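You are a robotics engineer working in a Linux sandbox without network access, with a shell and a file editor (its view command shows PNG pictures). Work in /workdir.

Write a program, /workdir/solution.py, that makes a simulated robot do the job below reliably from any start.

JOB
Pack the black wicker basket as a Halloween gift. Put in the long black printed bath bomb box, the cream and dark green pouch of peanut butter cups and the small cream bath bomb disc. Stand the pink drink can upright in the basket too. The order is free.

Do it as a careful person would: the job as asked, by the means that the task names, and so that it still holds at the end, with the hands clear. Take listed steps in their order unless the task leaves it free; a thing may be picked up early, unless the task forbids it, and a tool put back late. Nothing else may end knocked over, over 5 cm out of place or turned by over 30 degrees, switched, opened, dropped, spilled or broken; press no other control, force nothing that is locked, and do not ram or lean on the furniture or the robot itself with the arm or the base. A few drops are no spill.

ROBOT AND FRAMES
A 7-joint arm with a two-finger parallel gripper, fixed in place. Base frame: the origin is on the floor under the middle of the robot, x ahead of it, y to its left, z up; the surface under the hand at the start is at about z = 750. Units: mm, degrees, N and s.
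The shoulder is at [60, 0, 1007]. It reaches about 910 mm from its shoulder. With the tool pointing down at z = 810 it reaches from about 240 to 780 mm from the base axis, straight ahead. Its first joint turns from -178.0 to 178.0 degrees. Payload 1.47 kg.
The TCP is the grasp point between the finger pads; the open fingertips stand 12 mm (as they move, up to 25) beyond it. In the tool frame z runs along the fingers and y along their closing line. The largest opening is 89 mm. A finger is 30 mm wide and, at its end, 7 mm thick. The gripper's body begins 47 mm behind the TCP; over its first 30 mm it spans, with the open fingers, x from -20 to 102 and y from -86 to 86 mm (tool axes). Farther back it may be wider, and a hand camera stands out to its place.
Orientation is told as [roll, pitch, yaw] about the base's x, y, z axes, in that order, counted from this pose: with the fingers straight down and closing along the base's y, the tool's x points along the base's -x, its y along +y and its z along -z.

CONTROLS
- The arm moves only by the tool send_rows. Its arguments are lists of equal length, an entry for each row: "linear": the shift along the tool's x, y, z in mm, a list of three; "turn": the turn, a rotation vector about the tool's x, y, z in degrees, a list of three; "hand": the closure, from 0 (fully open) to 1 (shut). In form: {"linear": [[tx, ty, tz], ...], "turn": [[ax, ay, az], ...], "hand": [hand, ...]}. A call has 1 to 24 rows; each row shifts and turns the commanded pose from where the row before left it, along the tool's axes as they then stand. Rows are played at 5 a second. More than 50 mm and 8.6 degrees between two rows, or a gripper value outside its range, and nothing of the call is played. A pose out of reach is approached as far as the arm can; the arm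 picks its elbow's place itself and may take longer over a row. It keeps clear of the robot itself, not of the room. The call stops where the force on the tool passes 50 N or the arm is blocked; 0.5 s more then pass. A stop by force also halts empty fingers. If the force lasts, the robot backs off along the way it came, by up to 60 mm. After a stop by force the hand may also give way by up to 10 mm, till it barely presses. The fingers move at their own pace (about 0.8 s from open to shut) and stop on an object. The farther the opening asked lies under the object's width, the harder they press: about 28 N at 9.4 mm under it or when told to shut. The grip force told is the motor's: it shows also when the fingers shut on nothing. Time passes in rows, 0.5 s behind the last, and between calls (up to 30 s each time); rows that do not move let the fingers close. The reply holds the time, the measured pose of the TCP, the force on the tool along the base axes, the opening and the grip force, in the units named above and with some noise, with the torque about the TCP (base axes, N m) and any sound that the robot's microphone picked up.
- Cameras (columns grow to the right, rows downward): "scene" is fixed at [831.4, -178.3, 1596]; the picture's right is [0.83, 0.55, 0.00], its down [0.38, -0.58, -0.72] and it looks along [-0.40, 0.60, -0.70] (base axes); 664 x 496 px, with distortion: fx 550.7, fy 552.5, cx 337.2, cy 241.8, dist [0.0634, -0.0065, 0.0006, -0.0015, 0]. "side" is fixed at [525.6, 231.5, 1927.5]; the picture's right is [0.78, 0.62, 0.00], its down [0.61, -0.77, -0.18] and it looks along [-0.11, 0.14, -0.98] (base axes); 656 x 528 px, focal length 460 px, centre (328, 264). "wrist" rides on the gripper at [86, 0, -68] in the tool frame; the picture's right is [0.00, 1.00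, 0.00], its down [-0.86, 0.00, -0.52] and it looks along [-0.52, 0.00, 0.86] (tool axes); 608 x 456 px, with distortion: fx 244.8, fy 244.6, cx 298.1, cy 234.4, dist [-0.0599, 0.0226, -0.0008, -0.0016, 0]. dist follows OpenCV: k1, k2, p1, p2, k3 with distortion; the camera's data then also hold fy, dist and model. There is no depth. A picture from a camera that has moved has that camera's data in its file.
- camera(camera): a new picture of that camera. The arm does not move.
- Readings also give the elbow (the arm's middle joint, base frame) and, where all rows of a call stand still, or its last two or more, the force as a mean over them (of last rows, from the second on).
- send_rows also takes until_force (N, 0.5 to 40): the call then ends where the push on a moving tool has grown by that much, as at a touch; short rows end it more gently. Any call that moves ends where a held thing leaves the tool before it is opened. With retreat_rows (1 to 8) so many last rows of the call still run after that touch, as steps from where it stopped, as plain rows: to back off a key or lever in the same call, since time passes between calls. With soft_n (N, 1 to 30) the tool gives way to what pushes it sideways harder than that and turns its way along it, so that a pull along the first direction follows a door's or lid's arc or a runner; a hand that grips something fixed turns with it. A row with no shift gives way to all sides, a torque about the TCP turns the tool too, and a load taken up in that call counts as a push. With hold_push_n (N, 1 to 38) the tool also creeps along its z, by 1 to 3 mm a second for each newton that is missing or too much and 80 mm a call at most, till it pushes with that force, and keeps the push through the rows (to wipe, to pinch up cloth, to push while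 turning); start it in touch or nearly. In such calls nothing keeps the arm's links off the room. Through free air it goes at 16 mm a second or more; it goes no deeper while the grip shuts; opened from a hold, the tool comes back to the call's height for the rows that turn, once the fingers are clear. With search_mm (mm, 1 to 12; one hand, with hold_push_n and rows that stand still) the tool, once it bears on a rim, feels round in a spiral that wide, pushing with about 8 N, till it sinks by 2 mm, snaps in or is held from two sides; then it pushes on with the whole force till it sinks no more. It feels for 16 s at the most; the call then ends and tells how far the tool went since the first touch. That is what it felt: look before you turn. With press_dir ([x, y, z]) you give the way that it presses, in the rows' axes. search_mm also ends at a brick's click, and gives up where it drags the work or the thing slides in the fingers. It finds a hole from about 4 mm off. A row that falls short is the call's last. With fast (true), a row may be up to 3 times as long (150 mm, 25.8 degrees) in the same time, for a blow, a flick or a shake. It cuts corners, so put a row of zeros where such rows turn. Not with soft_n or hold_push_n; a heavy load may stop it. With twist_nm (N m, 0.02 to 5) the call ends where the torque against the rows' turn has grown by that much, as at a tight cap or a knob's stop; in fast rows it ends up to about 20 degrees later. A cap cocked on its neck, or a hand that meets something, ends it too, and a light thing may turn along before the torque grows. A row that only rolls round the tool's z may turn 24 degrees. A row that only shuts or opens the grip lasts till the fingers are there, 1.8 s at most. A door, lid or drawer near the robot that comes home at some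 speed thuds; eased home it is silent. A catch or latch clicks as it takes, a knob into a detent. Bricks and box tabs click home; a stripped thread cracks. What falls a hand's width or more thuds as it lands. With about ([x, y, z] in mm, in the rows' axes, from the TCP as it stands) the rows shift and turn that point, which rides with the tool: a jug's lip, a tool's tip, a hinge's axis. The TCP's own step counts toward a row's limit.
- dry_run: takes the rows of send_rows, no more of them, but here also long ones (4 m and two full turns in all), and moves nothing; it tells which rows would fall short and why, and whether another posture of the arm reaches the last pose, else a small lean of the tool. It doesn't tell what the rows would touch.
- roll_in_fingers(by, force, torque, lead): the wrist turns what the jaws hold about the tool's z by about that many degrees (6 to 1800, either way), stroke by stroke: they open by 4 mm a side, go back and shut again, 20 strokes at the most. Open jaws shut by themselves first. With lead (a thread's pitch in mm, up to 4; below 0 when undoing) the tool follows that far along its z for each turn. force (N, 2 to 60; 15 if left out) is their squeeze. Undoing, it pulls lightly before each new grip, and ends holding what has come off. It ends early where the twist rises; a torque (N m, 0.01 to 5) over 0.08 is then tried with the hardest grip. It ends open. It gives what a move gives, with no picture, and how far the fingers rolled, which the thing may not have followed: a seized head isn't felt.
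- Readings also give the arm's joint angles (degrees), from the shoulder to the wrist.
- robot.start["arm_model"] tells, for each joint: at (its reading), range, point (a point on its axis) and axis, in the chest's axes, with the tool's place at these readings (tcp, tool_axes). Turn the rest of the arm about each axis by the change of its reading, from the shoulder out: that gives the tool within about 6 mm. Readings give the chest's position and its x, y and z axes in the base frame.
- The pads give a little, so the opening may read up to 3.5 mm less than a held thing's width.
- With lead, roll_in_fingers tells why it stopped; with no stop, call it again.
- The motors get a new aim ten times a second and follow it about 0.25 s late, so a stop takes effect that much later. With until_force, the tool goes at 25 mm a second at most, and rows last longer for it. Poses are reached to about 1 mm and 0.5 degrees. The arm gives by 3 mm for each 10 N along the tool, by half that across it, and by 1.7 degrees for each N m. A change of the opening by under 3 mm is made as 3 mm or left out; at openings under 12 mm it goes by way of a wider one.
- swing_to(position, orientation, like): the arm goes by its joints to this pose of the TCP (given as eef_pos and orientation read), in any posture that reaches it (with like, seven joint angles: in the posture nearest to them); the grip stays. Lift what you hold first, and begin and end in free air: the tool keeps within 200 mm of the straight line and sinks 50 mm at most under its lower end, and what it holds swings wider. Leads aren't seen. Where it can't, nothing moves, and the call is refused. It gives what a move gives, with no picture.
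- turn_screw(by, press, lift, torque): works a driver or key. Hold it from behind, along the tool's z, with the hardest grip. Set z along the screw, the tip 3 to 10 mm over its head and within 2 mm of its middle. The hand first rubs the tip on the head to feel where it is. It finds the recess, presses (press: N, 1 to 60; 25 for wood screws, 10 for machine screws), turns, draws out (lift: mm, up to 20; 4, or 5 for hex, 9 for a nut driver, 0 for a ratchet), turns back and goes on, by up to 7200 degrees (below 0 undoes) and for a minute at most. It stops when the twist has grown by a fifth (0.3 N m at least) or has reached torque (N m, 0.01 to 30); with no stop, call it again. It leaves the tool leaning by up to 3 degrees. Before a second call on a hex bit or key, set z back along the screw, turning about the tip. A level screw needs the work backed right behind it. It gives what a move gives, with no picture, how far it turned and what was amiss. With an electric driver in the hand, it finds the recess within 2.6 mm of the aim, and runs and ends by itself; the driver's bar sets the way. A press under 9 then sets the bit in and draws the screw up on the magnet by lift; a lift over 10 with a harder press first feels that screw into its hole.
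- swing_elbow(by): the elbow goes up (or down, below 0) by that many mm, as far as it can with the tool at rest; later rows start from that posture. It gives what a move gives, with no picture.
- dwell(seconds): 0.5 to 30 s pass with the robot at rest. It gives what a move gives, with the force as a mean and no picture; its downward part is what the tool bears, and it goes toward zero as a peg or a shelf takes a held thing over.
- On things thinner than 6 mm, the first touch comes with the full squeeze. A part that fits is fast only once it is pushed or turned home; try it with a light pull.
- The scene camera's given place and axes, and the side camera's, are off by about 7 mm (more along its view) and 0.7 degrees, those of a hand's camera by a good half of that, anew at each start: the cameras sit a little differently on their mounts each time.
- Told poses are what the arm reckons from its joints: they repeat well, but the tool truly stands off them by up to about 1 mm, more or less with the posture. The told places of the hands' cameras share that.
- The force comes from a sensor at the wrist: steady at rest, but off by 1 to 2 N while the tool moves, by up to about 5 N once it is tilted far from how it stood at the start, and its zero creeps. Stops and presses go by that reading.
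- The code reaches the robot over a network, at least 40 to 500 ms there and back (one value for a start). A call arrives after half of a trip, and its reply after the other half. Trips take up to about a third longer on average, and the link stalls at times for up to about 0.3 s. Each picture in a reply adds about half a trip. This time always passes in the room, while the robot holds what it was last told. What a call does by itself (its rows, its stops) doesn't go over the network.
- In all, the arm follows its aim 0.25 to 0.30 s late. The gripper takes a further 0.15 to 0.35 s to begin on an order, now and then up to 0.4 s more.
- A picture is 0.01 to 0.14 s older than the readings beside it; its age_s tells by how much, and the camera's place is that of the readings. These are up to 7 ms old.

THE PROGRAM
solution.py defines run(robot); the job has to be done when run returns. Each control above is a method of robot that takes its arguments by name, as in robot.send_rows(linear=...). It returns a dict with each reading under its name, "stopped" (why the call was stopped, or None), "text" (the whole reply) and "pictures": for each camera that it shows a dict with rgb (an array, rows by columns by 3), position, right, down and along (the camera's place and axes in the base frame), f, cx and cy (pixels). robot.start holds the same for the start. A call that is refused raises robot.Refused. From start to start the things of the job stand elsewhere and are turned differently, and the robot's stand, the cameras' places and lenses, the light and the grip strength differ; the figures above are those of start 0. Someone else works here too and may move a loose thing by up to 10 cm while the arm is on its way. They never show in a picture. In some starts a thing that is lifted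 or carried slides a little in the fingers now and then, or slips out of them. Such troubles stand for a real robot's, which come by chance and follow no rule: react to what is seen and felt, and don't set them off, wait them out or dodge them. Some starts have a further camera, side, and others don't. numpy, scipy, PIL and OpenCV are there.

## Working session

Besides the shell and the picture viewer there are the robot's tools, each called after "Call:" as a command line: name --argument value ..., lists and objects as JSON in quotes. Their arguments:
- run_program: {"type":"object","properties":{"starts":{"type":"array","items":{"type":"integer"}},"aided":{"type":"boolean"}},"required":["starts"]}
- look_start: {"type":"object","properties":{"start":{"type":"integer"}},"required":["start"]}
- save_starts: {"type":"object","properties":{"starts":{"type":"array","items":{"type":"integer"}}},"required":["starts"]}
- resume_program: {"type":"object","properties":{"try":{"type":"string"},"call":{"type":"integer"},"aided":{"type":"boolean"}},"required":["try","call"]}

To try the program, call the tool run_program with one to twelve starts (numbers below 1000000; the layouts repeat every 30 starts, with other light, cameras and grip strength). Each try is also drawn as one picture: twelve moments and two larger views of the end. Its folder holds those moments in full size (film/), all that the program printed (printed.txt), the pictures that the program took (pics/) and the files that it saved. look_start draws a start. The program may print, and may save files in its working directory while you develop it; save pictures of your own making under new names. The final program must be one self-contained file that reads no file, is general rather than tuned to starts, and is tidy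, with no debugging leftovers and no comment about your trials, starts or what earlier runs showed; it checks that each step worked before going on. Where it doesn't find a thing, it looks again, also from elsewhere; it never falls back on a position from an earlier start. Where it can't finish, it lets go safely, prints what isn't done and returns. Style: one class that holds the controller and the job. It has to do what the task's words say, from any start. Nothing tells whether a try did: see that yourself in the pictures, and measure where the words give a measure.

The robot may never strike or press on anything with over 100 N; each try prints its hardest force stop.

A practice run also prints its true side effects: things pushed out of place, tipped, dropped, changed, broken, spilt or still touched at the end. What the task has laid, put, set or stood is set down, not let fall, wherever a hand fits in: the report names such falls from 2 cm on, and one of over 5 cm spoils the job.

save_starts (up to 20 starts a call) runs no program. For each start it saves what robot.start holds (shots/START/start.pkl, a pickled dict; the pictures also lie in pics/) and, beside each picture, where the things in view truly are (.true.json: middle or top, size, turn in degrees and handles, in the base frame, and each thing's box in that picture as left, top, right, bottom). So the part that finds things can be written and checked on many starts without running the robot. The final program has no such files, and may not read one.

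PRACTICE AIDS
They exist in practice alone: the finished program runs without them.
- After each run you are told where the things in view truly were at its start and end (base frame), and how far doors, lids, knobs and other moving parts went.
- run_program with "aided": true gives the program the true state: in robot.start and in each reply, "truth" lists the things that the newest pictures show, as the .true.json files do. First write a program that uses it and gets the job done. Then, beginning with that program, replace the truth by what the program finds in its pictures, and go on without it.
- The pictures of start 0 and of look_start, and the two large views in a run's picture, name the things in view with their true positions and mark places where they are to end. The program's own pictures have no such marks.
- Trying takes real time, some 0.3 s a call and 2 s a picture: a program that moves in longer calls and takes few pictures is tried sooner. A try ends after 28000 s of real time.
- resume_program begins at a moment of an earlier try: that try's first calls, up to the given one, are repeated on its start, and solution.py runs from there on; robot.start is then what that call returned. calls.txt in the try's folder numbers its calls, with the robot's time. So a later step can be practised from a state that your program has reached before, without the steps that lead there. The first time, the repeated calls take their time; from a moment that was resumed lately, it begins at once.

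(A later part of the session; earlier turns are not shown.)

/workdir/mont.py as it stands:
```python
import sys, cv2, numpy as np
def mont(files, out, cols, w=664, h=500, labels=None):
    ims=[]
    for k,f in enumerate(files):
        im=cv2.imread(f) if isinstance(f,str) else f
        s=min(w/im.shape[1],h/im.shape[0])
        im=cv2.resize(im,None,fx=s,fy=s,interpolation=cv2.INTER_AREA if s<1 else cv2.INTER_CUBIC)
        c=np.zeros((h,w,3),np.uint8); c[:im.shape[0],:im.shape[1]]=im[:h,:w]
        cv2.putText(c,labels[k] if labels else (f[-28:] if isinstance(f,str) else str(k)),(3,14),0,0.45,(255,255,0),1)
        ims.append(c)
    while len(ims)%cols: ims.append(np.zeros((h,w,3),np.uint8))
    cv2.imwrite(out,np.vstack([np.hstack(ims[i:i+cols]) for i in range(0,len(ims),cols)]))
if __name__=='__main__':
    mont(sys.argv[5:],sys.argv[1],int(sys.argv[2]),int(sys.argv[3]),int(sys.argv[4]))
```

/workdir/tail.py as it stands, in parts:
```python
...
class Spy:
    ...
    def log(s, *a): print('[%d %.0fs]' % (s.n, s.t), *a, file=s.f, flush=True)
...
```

Call:
run_program --starts '[100,101,102,103,104,105,106,107,108,109,110,111]' --aided true

```text
start 100: the program ran to its end; ended at 693 s after 375 calls; force stops 0; side effects: bath box was dropped, not set down; black bath bomb box was let fall 23 cm into its place; picture: runs/045_start100/film.png
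truly, at the start (base frame, mm): black bath bomb box middle [648.0, 70.0, 804.0], turned -114.0 degrees; boo basket middle [415.0, -120.0, 846.0], turned 90.0 degrees; pouch of peanut butter cups middle [620.0, -568.0, 847.0], turned 77.0 degrees; drink can middle [679.0, 326.0, 807.0], turned 122.0 degrees; basket top [415.0, -120.0, 756.0], turned 90.0 degrees; bath bomb disc middle [340.0, 401.0, 773.0], turned -111.0 degrees
truly, at the end (base frame, mm): black bath bomb box middle [684.0, 5.0, 768.0], turned -110.0 degrees; boo basket middle [415.0, -120.0, 846.0], turned 90.0 degrees; pouch of peanut butter cups middle [447.0, -447.0, 775.0]; drink can middle [470.0, -55.0, 813.0], turned 92.0 degrees; basket top [415.0, -120.0, 756.0], turned 90.0 degrees; bath bomb disc middle [347.0, -30.0, 779.0], turned -15.0 degrees; bath bomb box flap middle [640.0, -114.0, 768.0], turned to 0.0 degrees (shut 0.0, open 150.0)
truly, parts that move: bath bomb box flap turns from 0 (shut) to 150 (open) degrees: 0 at the start, 0 to 0 on the way, 0 at the end; kitchen scale tare button slides from 0 (shut) to 2 (open) mm: -0 at the start, -0 to -0 on the way, -0 at the end; ink pad lid turns from 0 (shut) to 180 (open) degrees: 180 at the start, 180 to 180 on the way, 180 at the end; pumpkin lamp button slides from 0 (shut) to 2 (open) mm: -0 at the start, -0 to -0 on the way, -0 at the end

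start 101: the program ran to its end; ended at 485 s after 216 calls; force stops 0; side effects: none; picture: runs/045_start101/film.png
truly, at the start (base frame, mm): black bath bomb box middle [637.0, -456.0, 804.0], turned 132.0 degrees; boo basket middle [279.0, -308.0, 846.0], turned 45.0 degrees; pouch of peanut butter cups middle [99.0, -744.0, 847.0], turned 135.0 degrees; drink can middle [551.0, -214.0, 807.0], turned -14.0 degrees; basket top [279.0, -308.0, 756.0], turned 45.0 degrees; bath bomb disc middle [523.0, 51.0, 773.0], turned 76.0 degrees
truly, at the end (base frame, mm): black bath bomb box middle [257.0, -301.0, 810.0], turned 35.0 degrees; boo basket middle [268.0, -314.0, 846.0], turned 43.0 degrees; pouch of peanut butter cups middle [275.0, -418.0, 851.0]; drink can middle [358.0, -316.0, 813.0], turned 109.0 degrees; basket top [268.0, -314.0, 756.0], turned 43.0 degrees; bath bomb disc middle [280.0, -228.0, 764.0], turned 61.0 degrees; bath bomb box flap middle [361.0, -229.0, 809.0], turned to 0.0 degrees (shut 0.0, open 150.0)
truly, parts that move: bath bomb box flap turns from 0 (shut) to 150 (open) degrees: 0 at the start, 0 to 0 on the way, 0 at the end; ink pad lid turns from 0 (shut) to 180 (open) degrees: 180 at the start, 180 to 180 on the way, 180 at the end; pumpkin lamp button slides from 0 (shut) to 2 (open) mm: -0 at the start, -0 to -0 on the way, -0 at the end

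start 102: the program ran to its end; ended at 589 s after 321 calls; force stops 0; side effects: soda tipped; soda was dropped, not set down; bath box was dropped, not set down; black bath bomb box was let fall 23 cm into its place; picture: runs/045_start102/film.png
truly, at the start (base frame, mm): black bath bomb box middle [547.0, 596.0, 804.0], turned -164.0 degrees; boo basket middle [484.0, 244.0, 846.0], turned 135.0 degrees; pouch of peanut butter cups middle [793.0, 127.0, 847.0], turned 171.0 degrees; drink can middle [300.0, 505.0, 807.0], turned 69.0 degrees; basket top [484.0, 244.0, 756.0], turned 135.0 degrees; bath bomb disc middle [269.0, 378.0, 773.0], turned 136.0 degrees
truly, at the end (base frame, mm): black bath bomb box middle [522.0, 576.0, 768.0], turned 148.0 degrees; boo basket middle [493.0, 236.0, 846.0], turned 133.0 degrees; pouch of peanut butter cups middle [557.0, 228.0, 851.0]; drink can middle [418.0, 529.0, 783.0], turned -108.0 degrees; basket top [493.0, 236.0, 756.0], turned 133.0 degrees; bath bomb disc middle [384.0, 263.0, 779.0], turned 28.0 degrees
truly, parts that move: bath bomb box flap turns from 0 (shut) to 150 (open) degrees: 0 at the start, 0 to 0 on the way, 0 at the end; ink pad lid turns from 0 (shut) to 180 (open) degrees: 180 at the start, 180 to 180 on the way, 180 at the end; pumpkin lamp button slides from 0 (shut) to 2 (open) mm: -0 at the start, -0 to -0 on the way, -0 at the end

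start 103: the program ran to its end; ended at 924 s after 496 calls; force stops 0; side effects: bath box was dropped, not set down; peanut pouch was dropped, not set down; black bath bomb box was let fall 22 cm into its place; pouch of peanut butter cups was let fall 21 cm into its place; picture: runs/045_start103/film.png
truly, at the start (base frame, mm): black bath bomb box middle [843.0, -163.0, 804.0], turned -14.0 degrees; boo basket middle [515.0, -70.0, 846.0], turned 90.0 degrees; pouch of peanut butter cups middle [576.0, -316.0, 847.0], turned 174.0 degrees; drink can middle [762.0, 232.0, 807.0], turned 173.0 degrees; basket top [515.0, -70.0, 756.0], turned 90.0 degrees; bath bomb disc middle [438.0, 402.0, 773.0], turned 180.0 degrees
truly, at the end (base frame, mm): black bath bomb box middle [781.0, -49.0, 768.0], turned -56.0 degrees; boo basket middle [515.0, -70.0, 846.0], turned 90.0 degrees; pouch of peanut butter cups middle [507.0, -364.0, 833.0]; drink can middle [568.0, -8.0, 813.0], turned 157.0 degrees; basket top [515.0, -70.0, 756.0], turned 90.0 degrees; bath bomb disc middle [455.0, 13.0, 779.0], turned -180.0 degrees; ink pad middle [484.0, -510.0, 757.0], turned 90.0 degrees; ink pad lid middle [412.0, -510.0, 753.0], turned to 180.0 degrees (shut 0.0, open 180.0); boo stamp middle [435.0, -610.0, 786.0], turned 100.0 degrees
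truly, parts that move: ink pad lid turns from 0 (shut) to 180 (open) degrees: 180 at the start, 180 to 180 on the way, 180 at the end; bath bomb box flap turns from 0 (shut) to 150 (open) degrees: 0 at the start, 0 to 0 on the way, 0 at the end; pumpkin lamp button slides from 0 (shut) to 2 (open) mm: -0 at the start, -0 to -0 on the way, -0 at the end

start 104: the program ran to its end; ended at 847 s after 382 calls; force stops 0; side effects: none; picture: runs/045_start104/film.png
truly, at the start (base frame, mm): black bath bomb box middle [566.0, 593.0, 804.0], turned -43.0 degrees; boo basket middle [414.0, 244.0, 846.0], turned 135.0 degrees; pouch of peanut butter cups middle [786.0, 84.0, 847.0], turned -139.0 degrees; drink can middle [322.0, 602.0, 807.0], turned 68.0 degrees; basket top [414.0, 244.0, 756.0], turned 135.0 degrees; bath bomb disc middle [139.0, 397.0, 773.0], turned -144.0 degrees
truly, at the end (base frame, mm): black bath bomb box middle [403.0, 232.0, 810.0], turned 126.0 degrees; boo basket middle [414.0, 244.0, 846.0], turned 135.0 degrees; pouch of peanut butter cups middle [496.0, 227.0, 845.0]; drink can middle [407.0, 333.0, 813.0], turned -60.0 degrees; basket top [414.0, 244.0, 756.0], turned 135.0 degrees; bath bomb disc middle [325.0, 256.0, 779.0], turned 135.0 degrees; bath bomb box flap middle [328.0, 334.0, 809.0], turned to 0.0 degrees (shut 0.0, open 150.0)
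truly, parts that move: bath bomb box flap turns from 0 (shut) to 150 (open) degrees: 0 at the start, 0 to 0 on the way, 0 at the end; ink pad lid turns from 0 (shut) to 180 (open) degrees: 180 at the start, 180 to 180 on the way, 180 at the end; pumpkin lamp button slides from 0 (shut) to 2 (open) mm: -0 at the start, -0 to -0 on the way, -0 at the end

start 105: the program ran to its end; ended at 753 s after 410 calls; force stops 0; side effects: bath bomb on the floor; picture: runs/045_start105/film.png
truly, at the start (base frame, mm): black bath bomb box middle [576.0, -562.0, 804.0], turned -114.0 degrees; boo basket middle [279.0, -308.0, 846.0], turned 45.0 degrees; pouch of peanut butter cups middle [128.0, -750.0, 847.0], turned 95.0 degrees; drink can middle [467.0, 6.0, 807.0], turned 123.0 degrees; basket top [279.0, -308.0, 756.0], turned 45.0 degrees; bath bomb disc middle [414.0, -62.0, 773.0], turned -154.0 degrees
truly, at the end (base frame, mm): black bath bomb box middle [261.0, -284.0, 810.0], turned 36.0 degrees; boo basket middle [279.0, -308.0, 846.0], turned 45.0 degrees; pouch of peanut butter cups middle [269.0, -377.0, 843.0]; drink can middle [366.0, -290.0, 813.0], turned 96.0 degrees; basket top [279.0, -308.0, 756.0], turned 45.0 degrees; bath bomb disc middle [163.0, 238.0, 8.0], turned -139.0 degrees; bath bomb box flap middle [363.0, -208.0, 809.0], turned to 0.0 degrees (shut 0.0, open 150.0)
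truly, parts that move: ink pad lid turns from 0 (shut) to 180 (open) degrees: 180 at the start, 180 to 180 on the way, 180 at the end; bath bomb box flap turns from 0 (shut) to 150 (open) degrees: 0 at the start, 0 to 0 on the way, 0 at the end; pumpkin lamp button slides from 0 (shut) to 2 (open) mm: -0 at the start, -0 to -0 on the way, -0 at the end

start 106: the program ran to its end; ended at 925 s after 488 calls; force stops 0; side effects: none; picture: runs/045_start106/film.png
truly, at the start (base frame, mm): black bath bomb box middle [515.0, 622.0, 804.0], turned -162.0 degrees; boo basket middle [378.0, 279.0, 846.0], turned 135.0 degrees; pouch of peanut butter cups middle [767.0, 140.0, 847.0], turned -143.0 degrees; drink can middle [398.0, 680.0, 807.0], turned -140.0 degrees; basket top [378.0, 279.0, 756.0], turned 135.0 degrees; bath bomb disc middle [-15.0, 598.0, 773.0], turned -72.0 degrees; pouch of crispy chocolates middle [131.0, 718.0, 845.0], turned 123.0 degrees
truly, at the end (base frame, mm): black bath bomb box middle [618.0, 425.0, 768.0], turned -52.0 degrees; boo basket middle [378.0, 279.0, 846.0], turned 135.0 degrees; pouch of peanut butter cups middle [473.0, 264.0, 847.0]; drink can middle [366.0, 361.0, 813.0], turned -169.0 degrees; basket top [378.0, 279.0, 756.0], turned 135.0 degrees; bath bomb disc middle [285.0, 288.0, 779.0], turned -46.0 degrees
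truly, parts that move: bath bomb box flap turns from 0 (shut) to 150 (open) degrees: 0 at the start, 0 to 0 on the way, 0 at the end; ink pad lid turns from 0 (shut) to 180 (open) degrees: 180 at the start, 180 to 180 on the way, 180 at the end; pumpkin lamp button slides from 0 (shut) to 2 (open) mm: -0 at the start, -0 to -0 on the way, -0 at the end

start 107: the program ran to its end; ended at 458 s after 229 calls; force stops 0; side effects: peanut pouch was dropped, not set down; pouch of peanut butter cups was let fall 5 cm into its place; picture: runs/045_start107/film.png
truly, at the start (base frame, mm): black bath bomb box middle [704.0, 525.0, 804.0], turned 31.0 degrees; boo basket middle [414.0, 315.0, 846.0], turned 135.0 degrees; pouch of peanut butter cups middle [816.0, 86.0, 847.0], turned -146.0 degrees; drink can middle [54.0, 657.0, 807.0], turned -13.0 degrees; basket top [414.0, 315.0, 756.0], turned 135.0 degrees; bath bomb disc middle [134.0, 501.0, 773.0], turned -65.0 degrees
truly, at the end (base frame, mm): black bath bomb box middle [400.0, 299.0, 810.0], turned 127.0 degrees; boo basket middle [415.0, 314.0, 846.0], turned 135.0 degrees; pouch of peanut butter cups middle [684.0, 267.0, 784.0]; drink can middle [410.0, 400.0, 813.0], turned -70.0 degrees; bath bomb disc middle [172.0, 45.0, 69.0], turned -49.0 degrees; bath bomb box flap middle [325.0, 401.0, 809.0], turned to 0.0 degrees (shut 0.0, open 150.0)
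truly, parts that move: ink pad lid turns from 0 (shut) to 180 (open) degrees: 180 at the start, 180 to 180 on the way, 180 at the end; bath bomb box flap turns from 0 (shut) to 150 (open) degrees: 0 at the start, 0 to 0 on the way, 0 at the end; kitchen scale tare button slides from 0 (shut) to 2 (open) mm: -0 at the start, -0 to -0 on the way, -0 at the end; pumpkin lamp button slides from 0 (shut) to 2 (open) mm: -0 at the start, -0 to -0 on the way, -0 at the end

start 108: the program ran to its end; ended at 823 s after 342 calls; force stops 0; side effects: none; picture: runs/045_start108/film.png
truly, at the start (base frame, mm): black bath bomb box middle [636.0, 514.0, 804.0], turned 175.0 degrees; boo basket middle [449.0, 279.0, 846.0], turned 135.0 degrees; pouch of peanut butter cups middle [772.0, 114.0, 847.0], turned 117.0 degrees; drink can middle [387.0, 696.0, 807.0], turned 135.0 degrees; basket top [449.0, 279.0, 756.0], turned 135.0 degrees; bath bomb disc middle [247.0, 448.0, 773.0], turned 87.0 degrees
truly, at the end (base frame, mm): black bath bomb box middle [430.0, 274.0, 810.0], turned -54.0 degrees; boo basket middle [449.0, 279.0, 846.0], turned 135.0 degrees; pouch of peanut butter cups middle [530.0, 248.0, 851.0]; drink can middle [443.0, 365.0, 813.0], turned 104.0 degrees; basket top [449.0, 279.0, 756.0], turned 135.0 degrees; bath bomb disc middle [343.0, 297.0, 779.0], turned 60.0 degrees
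truly, parts that move: bath bomb box flap turns from 0 (shut) to 150 (open) degrees: 0 at the start, 0 to 0 on the way, 0 at the end; ink pad lid turns from 0 (shut) to 180 (open) degrees: 180 at the start, 180 to 180 on the way, 180 at the end; pumpkin lamp button slides from 0 (shut) to 2 (open) mm: -0 at the start, -0 to -0 on the way, -0 at the end

start 109: the program ran to its end; ended at 654 s after 339 calls; force stops 0; side effects: pouch of peanut butter cups was let fall 5 cm into its place; picture: runs/045_start109/film.png
truly, at the start (base frame, mm): black bath bomb box middle [809.0, -44.0, 804.0], turned 72.0 degrees; boo basket middle [415.0, -20.0, 846.0], turned 90.0 degrees; pouch of peanut butter cups middle [524.0, -309.0, 847.0], turned -170.0 degrees; drink can middle [447.0, 368.0, 807.0], turned -93.0 degrees; basket top [415.0, -20.0, 756.0], turned 90.0 degrees; bath bomb disc middle [337.0, 334.0, 773.0], turned 33.0 degrees
truly, at the end (base frame, mm): black bath bomb box middle [394.0, -24.0, 810.0], turned 82.0 degrees; boo basket middle [413.0, -21.0, 846.0], turned 90.0 degrees; pouch of peanut butter cups middle [496.0, -106.0, 851.0]; drink can middle [470.0, 38.0, 813.0], turned -9.0 degrees; bath bomb disc middle [349.0, 64.0, 779.0], turned -164.0 degrees; bath bomb box flap middle [413.0, 101.0, 809.0], turned to 0.0 degrees (shut 0.0, open 150.0)
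truly, parts that move: bath bomb box flap turns from 0 (shut) to 150 (open) degrees: 0 at the start, 0 to 0 on the way, 0 at the end; ink pad lid turns from 0 (shut) to 180 (open) degrees: 180 at the start, 180 to 180 on the way, 180 at the end; pumpkin lamp button slides from 0 (shut) to 2 (open) mm: -0 at the start, -0 to -0 on the way, -0 at the end

start 110: the program ran to its end; ended at 590 s after 263 calls; force stops 0; side effects: none; picture: runs/045_start110/film.png
truly, at the start (base frame, mm): black bath bomb box middle [730.0, 435.0, 804.0], turned 107.0 degrees; boo basket middle [484.0, 244.0, 846.0], turned 135.0 degrees; pouch of peanut butter cups middle [845.0, 55.0, 847.0], turned -56.0 degrees; drink can middle [316.0, 480.0, 807.0], turned -24.0 degrees; basket top [484.0, 244.0, 756.0], turned 135.0 degrees; bath bomb disc middle [210.0, 575.0, 773.0], turned 126.0 degrees
truly, at the end (base frame, mm): black bath bomb box middle [476.0, 228.0, 810.0], turned -54.0 degrees; boo basket middle [484.0, 244.0, 846.0], turned 135.0 degrees; pouch of peanut butter cups middle [662.0, -11.0, 773.0]; drink can middle [479.0, 321.0, 813.0], turned 21.0 degrees; basket top [484.0, 244.0, 756.0], turned 135.0 degrees; bath bomb disc middle [389.0, 256.0, 779.0], turned -15.0 degrees; bath bomb box flap middle [551.0, 126.0, 809.0], turned to 0.0 degrees (shut 0.0, open 150.0)
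truly, parts that move: ink pad lid turns from 0 (shut) to 180 (open) degrees: 180 at the start, 180 to 180 on the way, 180 at the end; bath bomb box flap turns from 0 (shut) to 150 (open) degrees: 0 at the start, 0 to 0 on the way, 0 at the end; pumpkin lamp button slides from 0 (shut) to 2 (open) mm: -0 at the start, -0 to -0 on the way, -0 at the end

start 111: the program ran to its end; ended at 670 s after 305 calls; force stops 0; side effects: none; picture: runs/045_start111/film.png
truly, at the start (base frame, mm): black bath bomb box middle [628.0, -604.0, 804.0], turned -179.0 degrees; boo basket middle [350.0, -449.0, 846.0], turned 45.0 degrees; pouch of peanut butter cups middle [211.0, -751.0, 847.0], turned 53.0 degrees; drink can middle [641.0, -365.0, 807.0], turned -158.0 degrees; basket top [350.0, -449.0, 756.0], turned 45.0 degrees; bath bomb disc middle [566.0, -144.0, 773.0], turned 177.0 degrees
truly, at the end (base frame, mm): black bath bomb box middle [340.0, -435.0, 810.0], turned -143.0 degrees; boo basket middle [350.0, -449.0, 846.0], turned 45.0 degrees; pouch of peanut butter cups middle [333.0, -525.0, 850.0]; drink can middle [437.0, -447.0, 813.0], turned 14.0 degrees; basket top [350.0, -449.0, 756.0], turned 45.0 degrees; bath bomb disc middle [366.0, -358.0, 779.0], turned -135.0 degrees; bath bomb box flap middle [238.0, -510.0, 809.0], turned to -0.0 degrees (shut 0.0, open 150.0)
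truly, parts that move: bath bomb box flap turns from 0 (shut) to 150 (open) degrees: 0 at the start, 0 to 0 on the way, -0 at the end; ink pad lid turns from 0 (shut) to 180 (open) degrees: 180 at the start, 180 to 180 on the way, 180 at the end
```

```bash
cd /workdir; cat > key2.sh <<'EOF'
for d in "$@"; do echo "== $d"; grep -E "MOVED|PRINT|NOTFOUND|DROP|left the|Error|Trace|PLAN|find .* l " $d/log.txt | grep -v "on purpose" | grep -vE "PLAN.* standing in s .*cost [0-9]+ [0-9]{1,2} " | sed -E 's/ j \[.*//; s/PLAN uv \[[^]]*\] /PLAN /; s/; the commanded.*//; s/PRINT (Setback: )?//; s/ bare.*ERR/ ERR/; s/ next.*//; s/^\[([0-9]+) [0-9]+s\]/\1/; s/\.0\b//g; s/ +/ /g; s/ tcp .*//' | cut -c1-120 | awk '{k=$2 $3 $4 $5 $6} c[k]++<2'; done
EOF
sh key2.sh runs/045_start100 runs/045_start102 runs/045_start103 runs/045_start106
```

```text
== runs/045_start100
60 DROP box 0.4 [ 613.9 27.5 1021. ] uv [-146.5 198.9]
91 find box l [681. 4.] y70 q0.84-0.01 ERR [-2.2 2.9] yaw 0 tilt 90 z 768 belief 0.83
91 there is no way to grip and carry the bath bomb box.
118 find box l [680. 5.] y70 q0.86-0.02 ERR [-1.5 3.8] yaw 0 tilt 90 z 768 belief 0.84
118 there is no way to grip and carry the bath bomb box.
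145 find box l [680. 5.] y69 q0.84-0.01 ERR [-1.8 3.6] yaw -1 tilt 90 z 768 belief 0.83
197 find box l [681. 4.] y70 q0.85-0.01 ERR [-2.1 2.9] yaw 0 tilt 90 z 768 belief 0.83
263 DROP pouch 0.69 [ 536.5 -354.4 1180.9] uv [235.4 121.5]
293 NOTFOUND pouch s [649. 649.] y144 q0.70-0.45 ERR [ 474.8 -1008.4] yaw None tilt None z 775 belief 0.22
320 NOTFOUND pouch s [422. 633.] y202 q0.82-0.65 ERR [ -378.5 -1012.4] yaw None tilt None z 775 belief 0.17
347 NOTFOUND pouch s [650. 648.] y147 q0.65-0.47 ERR [ 417.1 -1032.1] yaw None tilt None z 775 belief 0.16
374 NOTFOUND pouch s [649. 649.] y144 q0.70-0.45 ERR [ 480.8 -1005.7] yaw None tilt None z 775 belief 0.23
375 Not packed: bath bomb box, pouch of peanut butter cups
== runs/045_start102
59 DROP box 0.6 [ 519. 451.2 1071. ] uv [-122.4 173.5]
90 find box l [519. 571.] y149 q0.87-0.05 ERR [-0.2 3.7] yaw 1 tilt 90 z 768 belief 0.82
102 DROP can 0.22 [321.3 492. 936.2] uv [-291.2 62.7]
103 MOVED boo basket [484, 244, 846] 135 -> [493, 236, 846] 133 0
103 MOVED bath bomb disc [378, 265, 779] 30 -> [384, 263, 779] 28 0
133 find can l [421. 529.] y165 q0.71-0.22 ERR [-3.2 -0.6] yaw -87 tilt 90 z 783 belief 0.49
133 find box l [519. 572.] y149 q0.86-0.09 ERR [0.1 4.8] yaw 1 tilt 90 z 768 belief 0.77
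133 there is no way to grip and carry the bath bomb box.
160 find can l [419. 530.] y165 q0.70-0.24 ERR [-0.2 -1.6] yaw -87 tilt 90 z 783 belief 0.46
160 the bath bomb box fell into the basket and cannot be gripped there.
187 find can l [422. 529.] y164 q0.64-0.25 ERR [-4. -1.7] yaw -88 tilt 90 z 783 belief 0.40
212 there is no way to grip and carry the drink can.
239 find can l [421. 530.] y165 q0.71-0.22 ERR [-3.2 -1.6] yaw -87 tilt 90 z 783 belief 0.49
266 find can l [421. 530.] y165 q0.69-0.25 ERR [-2.2 -1.6] yaw -87 tilt 90 z 783 belief 0.44
293 find can l [421. 529.] y165 q0.64-0.24 ERR [-3.1 -0.6] yaw -87 tilt 90 z 783 belief 0.40
320 find can l [420. 529.] y165 q0.71-0.21 ERR [-2.3 -0.5] yaw -87 tilt 90 z 783 belief 0.50
321 Not packed: drink can
== runs/045_start103
59 DROP box 0.51 [ 731.6 -133.5 1020.1] uv [ 61.4 219.5]
90 find box l [775. -53.] y124 q0.84-0.02 ERR [-0.1 7.5] yaw 0 tilt 90 z 768 belief 0.82
90 there is no way to grip and carry the bath bomb box.
117 find box l [776. -53.] y124 q0.84-0.02 ERR [0.1 6.5] yaw 0 tilt 90 z 768 belief 0.83
117 there is no way to grip and carry the bath bomb box.
144 find box l [775. -53.] y125 q0.83-0.02 ERR [-0.1 7.5] yaw 1 tilt 90 z 768 belief 0.81
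195 find box l [774. -53.] y125 q0.84-0.02 ERR [0.7 7.5] yaw 1 tilt 90 z 768 belief 0.82
222 find box l [776. -52.] y125 q0.84-0.02 ERR [0.4 6. ] yaw 1 tilt 90 z 768 belief 0.82
261 DROP pouch 0.69 [ 516.6 -246.4 1177.1] uv [174.2 4.4]
328 find box l [776. -53.] y124 q0.84-0.02 ERR [0.1 6.5] yaw 0 tilt 90 z 768 belief 0.82
355 find box l [775. -54.] y125 q0.84-0.02 ERR [-0.3 7.5] yaw 1 tilt 90 z 768 belief 0.82
367 STOP send_rows row 13: the held thing left the tool [515.3, -370.8, 1171.3] [0.6, 0.4, 0.1] open 0
367 stopped in row 13: the held thing left the tool
453 the pouch of peanut butter cups is not where it was.
481 find box l [775. -54.] y125 q0.84-0.02 ERR [-0.3 7.5] yaw 1 tilt 90 z 768 belief 0.82
493 STOP send_rows row 2: the held thing left the tool [516.8, -358.7, 964.4] [0.3, -0.9, -0.3] open 0
493 stopped in row 2: the held thing left the tool
496 Not packed: bath bomb box, pouch of peanut butter cups
== runs/045_start106
59 DROP box 0.67 [ 439.6 415.2 1021.9] uv [-50.2 141.8]
63 STOP send_rows row 3: the held thing left the tool [455, 424.6, 1022.9] [-0.3, 0.5, 0.6] open 24.9
64 STOP send_rows row 2: the held thing left the tool [455.3, 424.7, 1039.4] [-0.5, 0.3, 0] open 0
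93 find box l [616. 422.] y129 q0.86-0.05 ERR [-1.1 3.6] yaw 1 tilt 90 z 768 belief 0.72
93 there is no way to grip and carry the bath bomb box.
120 find box l [615. 423.] y129 q0.86-0.05 ERR [-0.1 3.6] yaw 1 tilt 90 z 768 belief 0.81
120 there is no way to grip and carry the bath bomb box.
147 find box l [616. 422.] y128 q0.86-0.05 ERR [-0.8 3.4] yaw 0 tilt 90 z 768 belief 0.81
199 find box l [615. 423.] y129 q0.86-0.05 ERR [-0.2 3.6] yaw 1 tilt 90 z 768 belief 0.80
253 find box l [616. 423.] y128 q0.86-0.05 ERR [-0.5 3.1] yaw 0 tilt 90 z 768 belief 0.82
265 DROP pouch 0.15 [655.7 115.8 969.9] uv [313.9 78.5]
405 find box l [615. 424.] y129 q0.82-0.04 ERR [0.7 2.7] yaw 1 tilt 90 z 768 belief 0.78
432 find box l [615. 424.] y129 q0.84-0.04 ERR [0.6 3.1] yaw 1 tilt 90 z 768 belief 0.79
488 Not packed: bath bomb box
```

```bash
cd /workdir; sh key2.sh runs/045_start101 runs/045_start104 runs/045_start105 runs/045_start107 runs/045_start108 runs/045_start109 runs/045_start110 runs/045_start111; cat pic.py
```

```text
== runs/045_start101
34 DROP disc 0.21 [484.3 -49.7 821.7] uv [-327.5 -35.7]
66 find disc l [355. -99.] y0 q0.87-0.11 ERR [-1. -1.] yaw 31 tilt 90 z 758 belief 0.74
78 DROP can 0.47 [ 517.9 -238. 1025.4] uv [-216.8 122.6]
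79 MOVED boo basket [279, -308, 846] 45 -> [268, -314, 846] 43 0
109 find disc l [357. -98.] y0 q0.90-0.05 ERR [1. 0.] yaw 31 tilt 90 z 758 belief 0.86
109 PLAN disc lying in l tilt -25 lean 0 w 50 room 2 cost 19 334
161 PLAN can standing in s tilt 25 lean 0 w 66 room 14 cost 30 172
216 The basket is packed.
== runs/045_start104
46 PLAN box standing in s tilt 0 lean -15 w 36 room 98 cost 54 104
84 DROP can 0.64 [ 381.3 489.5 1028.2] uv [-197.4 153.1]
116 find can l [388. 540.] y84 q0.78-0.06 ERR [-2.9 -1.3] yaw 89 tilt 90 z 783 belief 0.72
116 PLAN can lying TABLE l tilt -5 lean 0 w 66 room 22 cost 205 285
128 STOP send_rows row 22: the held thing left the tool [436.7, 598.1, 841.8] [-1.4, 0.2, 2.4] open 14.4
128 stopped in row 22: the held thing left the tool
157 find can l [429. 603.] y160 q0.68-0.07 ERR [-1.6 -0.2] yaw 89 tilt 90 z 783 belief 0.61
157 PLAN can lying TABLE l tilt 0 lean 0 w 66 room 56 cost 208 231
175 the drink can had to be moved on the table first.
203 find can l [437. 601.] y139 q0.57-0.07 ERR [ 0.4 -1.1] yaw 89 tilt 90 z 783 belief 0.50
203 PLAN can lying TABLE s tilt 35 lean 0 w 66 room 51 cost 41 58
221 the drink can had to be moved on the table first.
286 DROP pouch 0.62 [ 647.5 111.9 1178.7] uv [257.1 74.6]
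328 STOP send_rows row 6: the held thing left the tool [638.1, 111.9, 1071.4] [-0.2, 0.1, 1.5] open 0
328 stopped in row 6: the held thing left the tool
382 The basket is packed.
== runs/045_start105
34 DROP can 0.33 [461.6 -91.8 937.2] uv [-280.6 -22.2]
65 find can l [502. -10.] y63 q0.75-0.05 ERR [ 1.6 -0. ] yaw 89 tilt 90 z 783 belief 0.70
77 DROP disc 0.28 [413. -60.8 904.5] uv [-268.3 -77.4]
78 MOVED drink can [501, -11, 783] 154 -> [521, -18, 783] 157 90
108 find can l [525. -11.] y66 q0.79-0.04 ERR [8.2 0.1] yaw 89 tilt 90 z 783 belief 0.74
108 PLAN can lying in s tilt 35 lean 0 w 66 room 10 cost 52 369
118 there is no way to set the drink can down.
150 find can l [524. -13.] y67 q0.78-0.03 ERR [ 5.7 -0.4] yaw 90 tilt 90 z 783 belief 0.75
150 PLAN can lying in s tilt 45 lean 0 w 66 room 10 cost 62 348
160 there is no way to set the drink can down.
192 find can l [520. -16.] y67 q0.79-0.04 ERR [1.6 0.3] yaw 89 tilt 90 z 783 belief 0.74
222 the bath bomb disc is not where it was.
250 NOTFOUND disc s [982. 112.] y112 q0.92-0.74 ERR [-420. -714.6] yaw 71 tilt 90 z 8 belief 0.08
250 the bath bomb disc was not found.
277 NOTFOUND disc s [853. 235.] y146 q0.99-0.99 ERR [-572.1 -385. ] yaw -75 tilt 90 z 8 belief 0.00
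277 the bath bomb disc was not found.
304 NOTFOUND disc s [825. 332.] y-32 q0.99-0.91 ERR [514.1 428.2] yaw -73 tilt 90 z 8 belief 0.08
304 PLAN box standing in s tilt 40 lean 0 w 36 room 98 cost 41 143
356 not found: bath bomb disc.
383 the bath bomb disc fell into the basket and cannot be gripped there.
410 The basket is packed.
== runs/045_start107
34 STOP send_rows row 12: the held thing left the tool [197.9, 465.1, 1021.8] [-0.1, 0.4, -0.3] open 10
34 SOUND ], [0, 0, 1]] heard: thud, thud stopped in row 12: the held thing left the
34 stopped in row 12: the held thing left the tool
63 NOTFOUND disc s [785. 413.] y143 q0.58-0.34 ERR [-267. -662.8] yaw 12 tilt 0 z 69 belief 0.24
63 the bath bomb disc was not found.
90 NOTFOUND disc s [787. 413.] y137 q0.57-0.37 ERR [-202.6 -687.7] yaw 6 tilt 0 z 69 belief 0.20
90 the bath bomb disc was not found.
117 NOTFOUND disc s [786. 411.] y143 q0.57-0.34 ERR [-269. -662.7] yaw 12 tilt 0 z 69 belief 0.23
178 DROP pouch 0.63 [ 647.5 174.4 1179.2] uv [263.7 65.2]
229 find pouch l [684. 268.] y211 q0.75-0.29 ERR [-0.5 -1.5] yaw None tilt None z 784 belief 0.46
229 NOTFOUND disc s [763. 240.] y70 q0.97-0.82 ERR [ 389.6 -486. ] yaw -61 tilt 0 z 69 belief 0.16
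229 there is no way to grip and carry the pouch of peanut butter cups.
229 Not done: the hand cannot be taken clear without dropping the pouch.
== runs/045_start108
58 DROP box 0.2 [622.1 501.7 926. ] uv [-33.7 281.8]
126 DROP can 0.48 [ 412.9 567.8 1027.4] uv [-229.1 181.9]
157 find can l [506. 554.] y173 q0.70-0.04 ERR [ 0.4 -0.1] yaw -88 tilt 90 z 783 belief 0.66
157 PLAN can lying TABLE l tilt 0 lean 0 w 66 room 23 cost 206 309
174 the drink can had to be moved on the table first.
202 find can l [384. 643.] y139 q0.67-0.07 ERR [-0.5 -1.2] yaw 90 tilt 90 z 783 belief 0.60
202 PLAN can lying TABLE l tilt 10 lean 0 w 66 room 58 cost 213 274
219 the drink can had to be moved on the table first.
247 find can l [218. 518.] y21 q0.77-0.07 ERR [-2.6 -0.1] yaw -90 tilt 90 z 783 belief 0.70
247 PLAN can lying TABLE s tilt 35 lean 0 w 66 room 78 cost 42 48
342 The basket is packed.
== runs/045_start109
34 DROP disc 0.33 [365.3 253.7 906.9] uv [-274.7 -46.7]
126 DROP can 0.74 [ 491.7 177.3 1073.9] uv [-198.7 77.6]
157 find can l [512. 267.] y58 q0.84-0.05 ERR [-0.2 -0.5] yaw -90 tilt 90 z 783 belief 0.79
157 PLAN can lying TABLE l tilt 0 lean 0 w 66 room 26 cost 203 250
169 STOP send_rows row 5: the held thing left the tool [528.5, 267.9, 840.7] [0, 0.7, 0.3] open 22
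169 stopped in row 5: the held thing left the tool
198 find can l [500. 260.] y58 q0.84-0.07 ERR [ 0.5 -0.4] yaw -90 tilt 90 z 783 belief 0.77
198 PLAN can lying TABLE l tilt 0 lean 0 w 66 room 27 cost 203 250
215 the drink can had to be moved on the table first.
243 find can l [417. 302.] y140 q0.82-0.04 ERR [0.9 0.8] yaw 89 tilt 90 z 783 belief 0.78
243 PLAN can lying TABLE s tilt 35 lean 0 w 66 room 70 cost 44 51
262 the drink can had to be moved on the table first.
339 The basket is packed.
== runs/045_start110
71 PLAN box standing in s tilt 5 lean -21 w 36 room 68 cost 67 159
83 DROP box 0.27 [692.1 409. 952. ] uv [ 31.4 265.8]
114 PLAN box standing in s tilt 10 lean -12 w 36 room 42 cost 52 145
151 DROP pouch 0.28 [ 755.6 71.9 1171.1] uv [313.5 71. ]
181 find pouch l [662. -12.] y303 q0.90-0.39 ERR [ 0.7 -1. ] yaw None tilt None z 773 belief 0.51
181 there is no way to grip and carry the pouch of peanut butter cups.
208 find pouch l [658. -11.] y306 q0.90-0.35 ERR [-2. -3.6] yaw None tilt None z 773 belief 0.55
208 there is no way to grip and carry the pouch of peanut butter cups.
235 find pouch l [658. -11.] y306 q0.87-0.33 ERR [-2.6 -3.2] yaw None tilt None z 773 belief 0.54
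262 find pouch l [663. -11.] y125 q0.92-0.40 ERR [-0.4 -1. ] yaw None tilt None z 773 belief 0.51
263 Not packed: pouch of peanut butter cups
== runs/045_start111
58 DROP box 0.68 [ 450.6 -511.4 1020.8] uv [-25.6 116.9]
134 DROP can 0.65 [ 574.7 -382.6 1076.5] uv [-204.3 114.8]
165 find can l [ 619. -338.] y45 q0.74-0.10 ERR [ 1.7 -0.1] yaw -90 tilt 90 z 783 belief 0.63
165 PLAN can lying TABLE l tilt -5 lean 0 w 66 room 26 cost 210 279
182 the drink can had to be moved on the table first.
210 find can l [ 582. -198.] y100 q0.76-0.07 ERR [ 3.7 -0.1] yaw -90 tilt 90 z 783 belief 0.68
210 PLAN can lying TABLE s tilt 35 lean 0 w 66 room 85 cost 42 47
229 the drink can had to be moved on the table first.
305 The basket is packed.
import sys,glob,pickle
from mont import mont
import core
out=[]
for a in sys.argv[1:]:
    if ':' in a:
        d,ns=a.split(':'); d='runs/'+d
        M=pickle.load(open(d+'/views.pkl','rb')); F=sorted(glob.glob(d+'/pics/*wrist.png'))[-len(M):]
        for n in ns.split(','):
            if n[0]=='f': out+=glob.glob(d+'/film/%02d_*'%int(n[1:]))
            else: out.append(F[min(range(len(M)),key=lambda k:abs(M[k]['n']-int(n)))])
    else: out.append(a)
mont(out,'v/a.png',min(len(out),3),520,390)
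```

```bash
cd /workdir; awk '/PLAN.*pouch/{f=1} f' runs/045_start109/log.txt | grep -vE "unmoved|last|refit 1" | cut -c1-200; echo;  awk '/DROP pouch/{f=1} f' runs/045_start107/log.txt | grep -vE "unmoved|last|refit|find" | cut -c1-200; python pic.py 045_start109:333,339,f11
```

```text
[315 599s] PLAN uv [66. 49.] pouch standing in s tilt 0 lean 0 w 2 room 50.0 cost 5 22 j [-34.  19.  -0.  99.   0.  62. -48.] 1s
[325 615s] open_to 0 tcp [ 523.7 -311.5  927.2] open 1.3 gf 24 j [-33.  19.  -1. 100.   0.  62. -48.] | at [524.0, -308.0, 846.0] tilt None slide [ 1.  -3.5  1.7]
[325 615s] LOW 43:25 203:25 253:184
[329 622s] load 2.1 1180.5
[329 622s] lower tcp [ 461.9  -87.3 1180.5] open 1.3 gf 24 j [-22.  -9.   8.  91.   1.  98. -86.] | at [462.0, -88.0, 1093.0] tilt None slide [-0.3  0.3  8. ]
[331 636s] STOP send_rows  row 22: FORCE [461.4, -87.9, 927.5] [0.0, 0.7, 0.7] open 1.3
[332 638s] open_to 89.0 tcp [461.3 -87.8 926.1] open 88.8 gf 0 j [-20.  -8.   7. 133.   1.  56. -86.] | at [485.0, -96.0, 856.0] tilt None slide [-0.9 25.6 -9.6]
[334 642s] load 0.2 978.1
[334 642s] after tcp [461.  -88.1 978.1] open 88.8 gf 0 j [-19. -12.   6. 128.   2.  64. -86.] | at [496.0, -106.0, 851.0] tilt None [-0.2, 0.6, -0.1]
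[339 654s] refit 2 basket s [412. -21.] y270 q0.77-0.19 bare0.02 px99193 ERR [-0. -1.] yaw 0 tilt 0 z 846.0 shift 1 turn 0
[339 654s] refit 2 can s in [474.  36.] y330 q0.74-0.09 bare0.00 px3635 pink0.27 ERR [3.9 0.4] yaw -21 tilt 0 z 813.0 shift 4 turn 0
[339 654s] refit 2 pouch s in [ 500. -107.] y263 q0.93-0.36 bare0.00 px11284 green0.08 ERR [0.5 3.6] yaw None tilt None z 851.0 shift 43 turn 11
[339 654s] PRINT The basket is packed.
[339 654s] END real 1417

[178 350s] DROP pouch 0.63 [ 647.5  174.4 1179.2] uv [263.7  65.2]
[180 354s] PRINT Setback: dropped on purpose.
[181 356s] LOW 0:53
[183 360s] load 0.1 1181.3
[183 360s] lower tcp [ 699.3  162.1 1181.3] open 1.6 gf 18 j [13. 28.  0. 50.  2. 82. -6.] | at [689.0, 158.0, 1089.0] tilt None slide [-15.2   0.4   8. ]
[186 376s] open_to 89.0 tcp [699.1 162.  916.5] open 88.4 gf 0 j [13. 26.  1. 98.  3. 37. -8.] | at [697.0, 212.0, 835.0] tilt None slide [ 13.7 -47.6   7.1]
[188 380s] load 0.1 966.1
[191 386s] load 0.1 966.8
[194 392s] load 0.1 966.6
[197 400s] load -0.1 966.6
[200 409s] load 0.0 966.8
[225 447s] after tcp [ 172.4  508.7 1149.9] open 88.4 gf 0 j [  70.   13.    7.   70.    3.   97. -101.] | at [684.0, 267.0, 784.0] tilt None [-0.1, -0.3, 0.1]
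[229 457s] NOTFOUND disc s [763. 240.] y70 q0.97-0.82 bare0.00 px3318 ERR [ 389.6 -486. ] yaw -61 tilt 0 z 69.0 belief 0.16 next 0.10 standing [337.5 384.5]
[229 457s] PRINT Setback: there is no way to grip and carry the pouch of peanut butter cups.
[229 457s] PRINT Not done: the hand cannot be taken clear without dropping the pouch.
[229 457s] END real 1157
```

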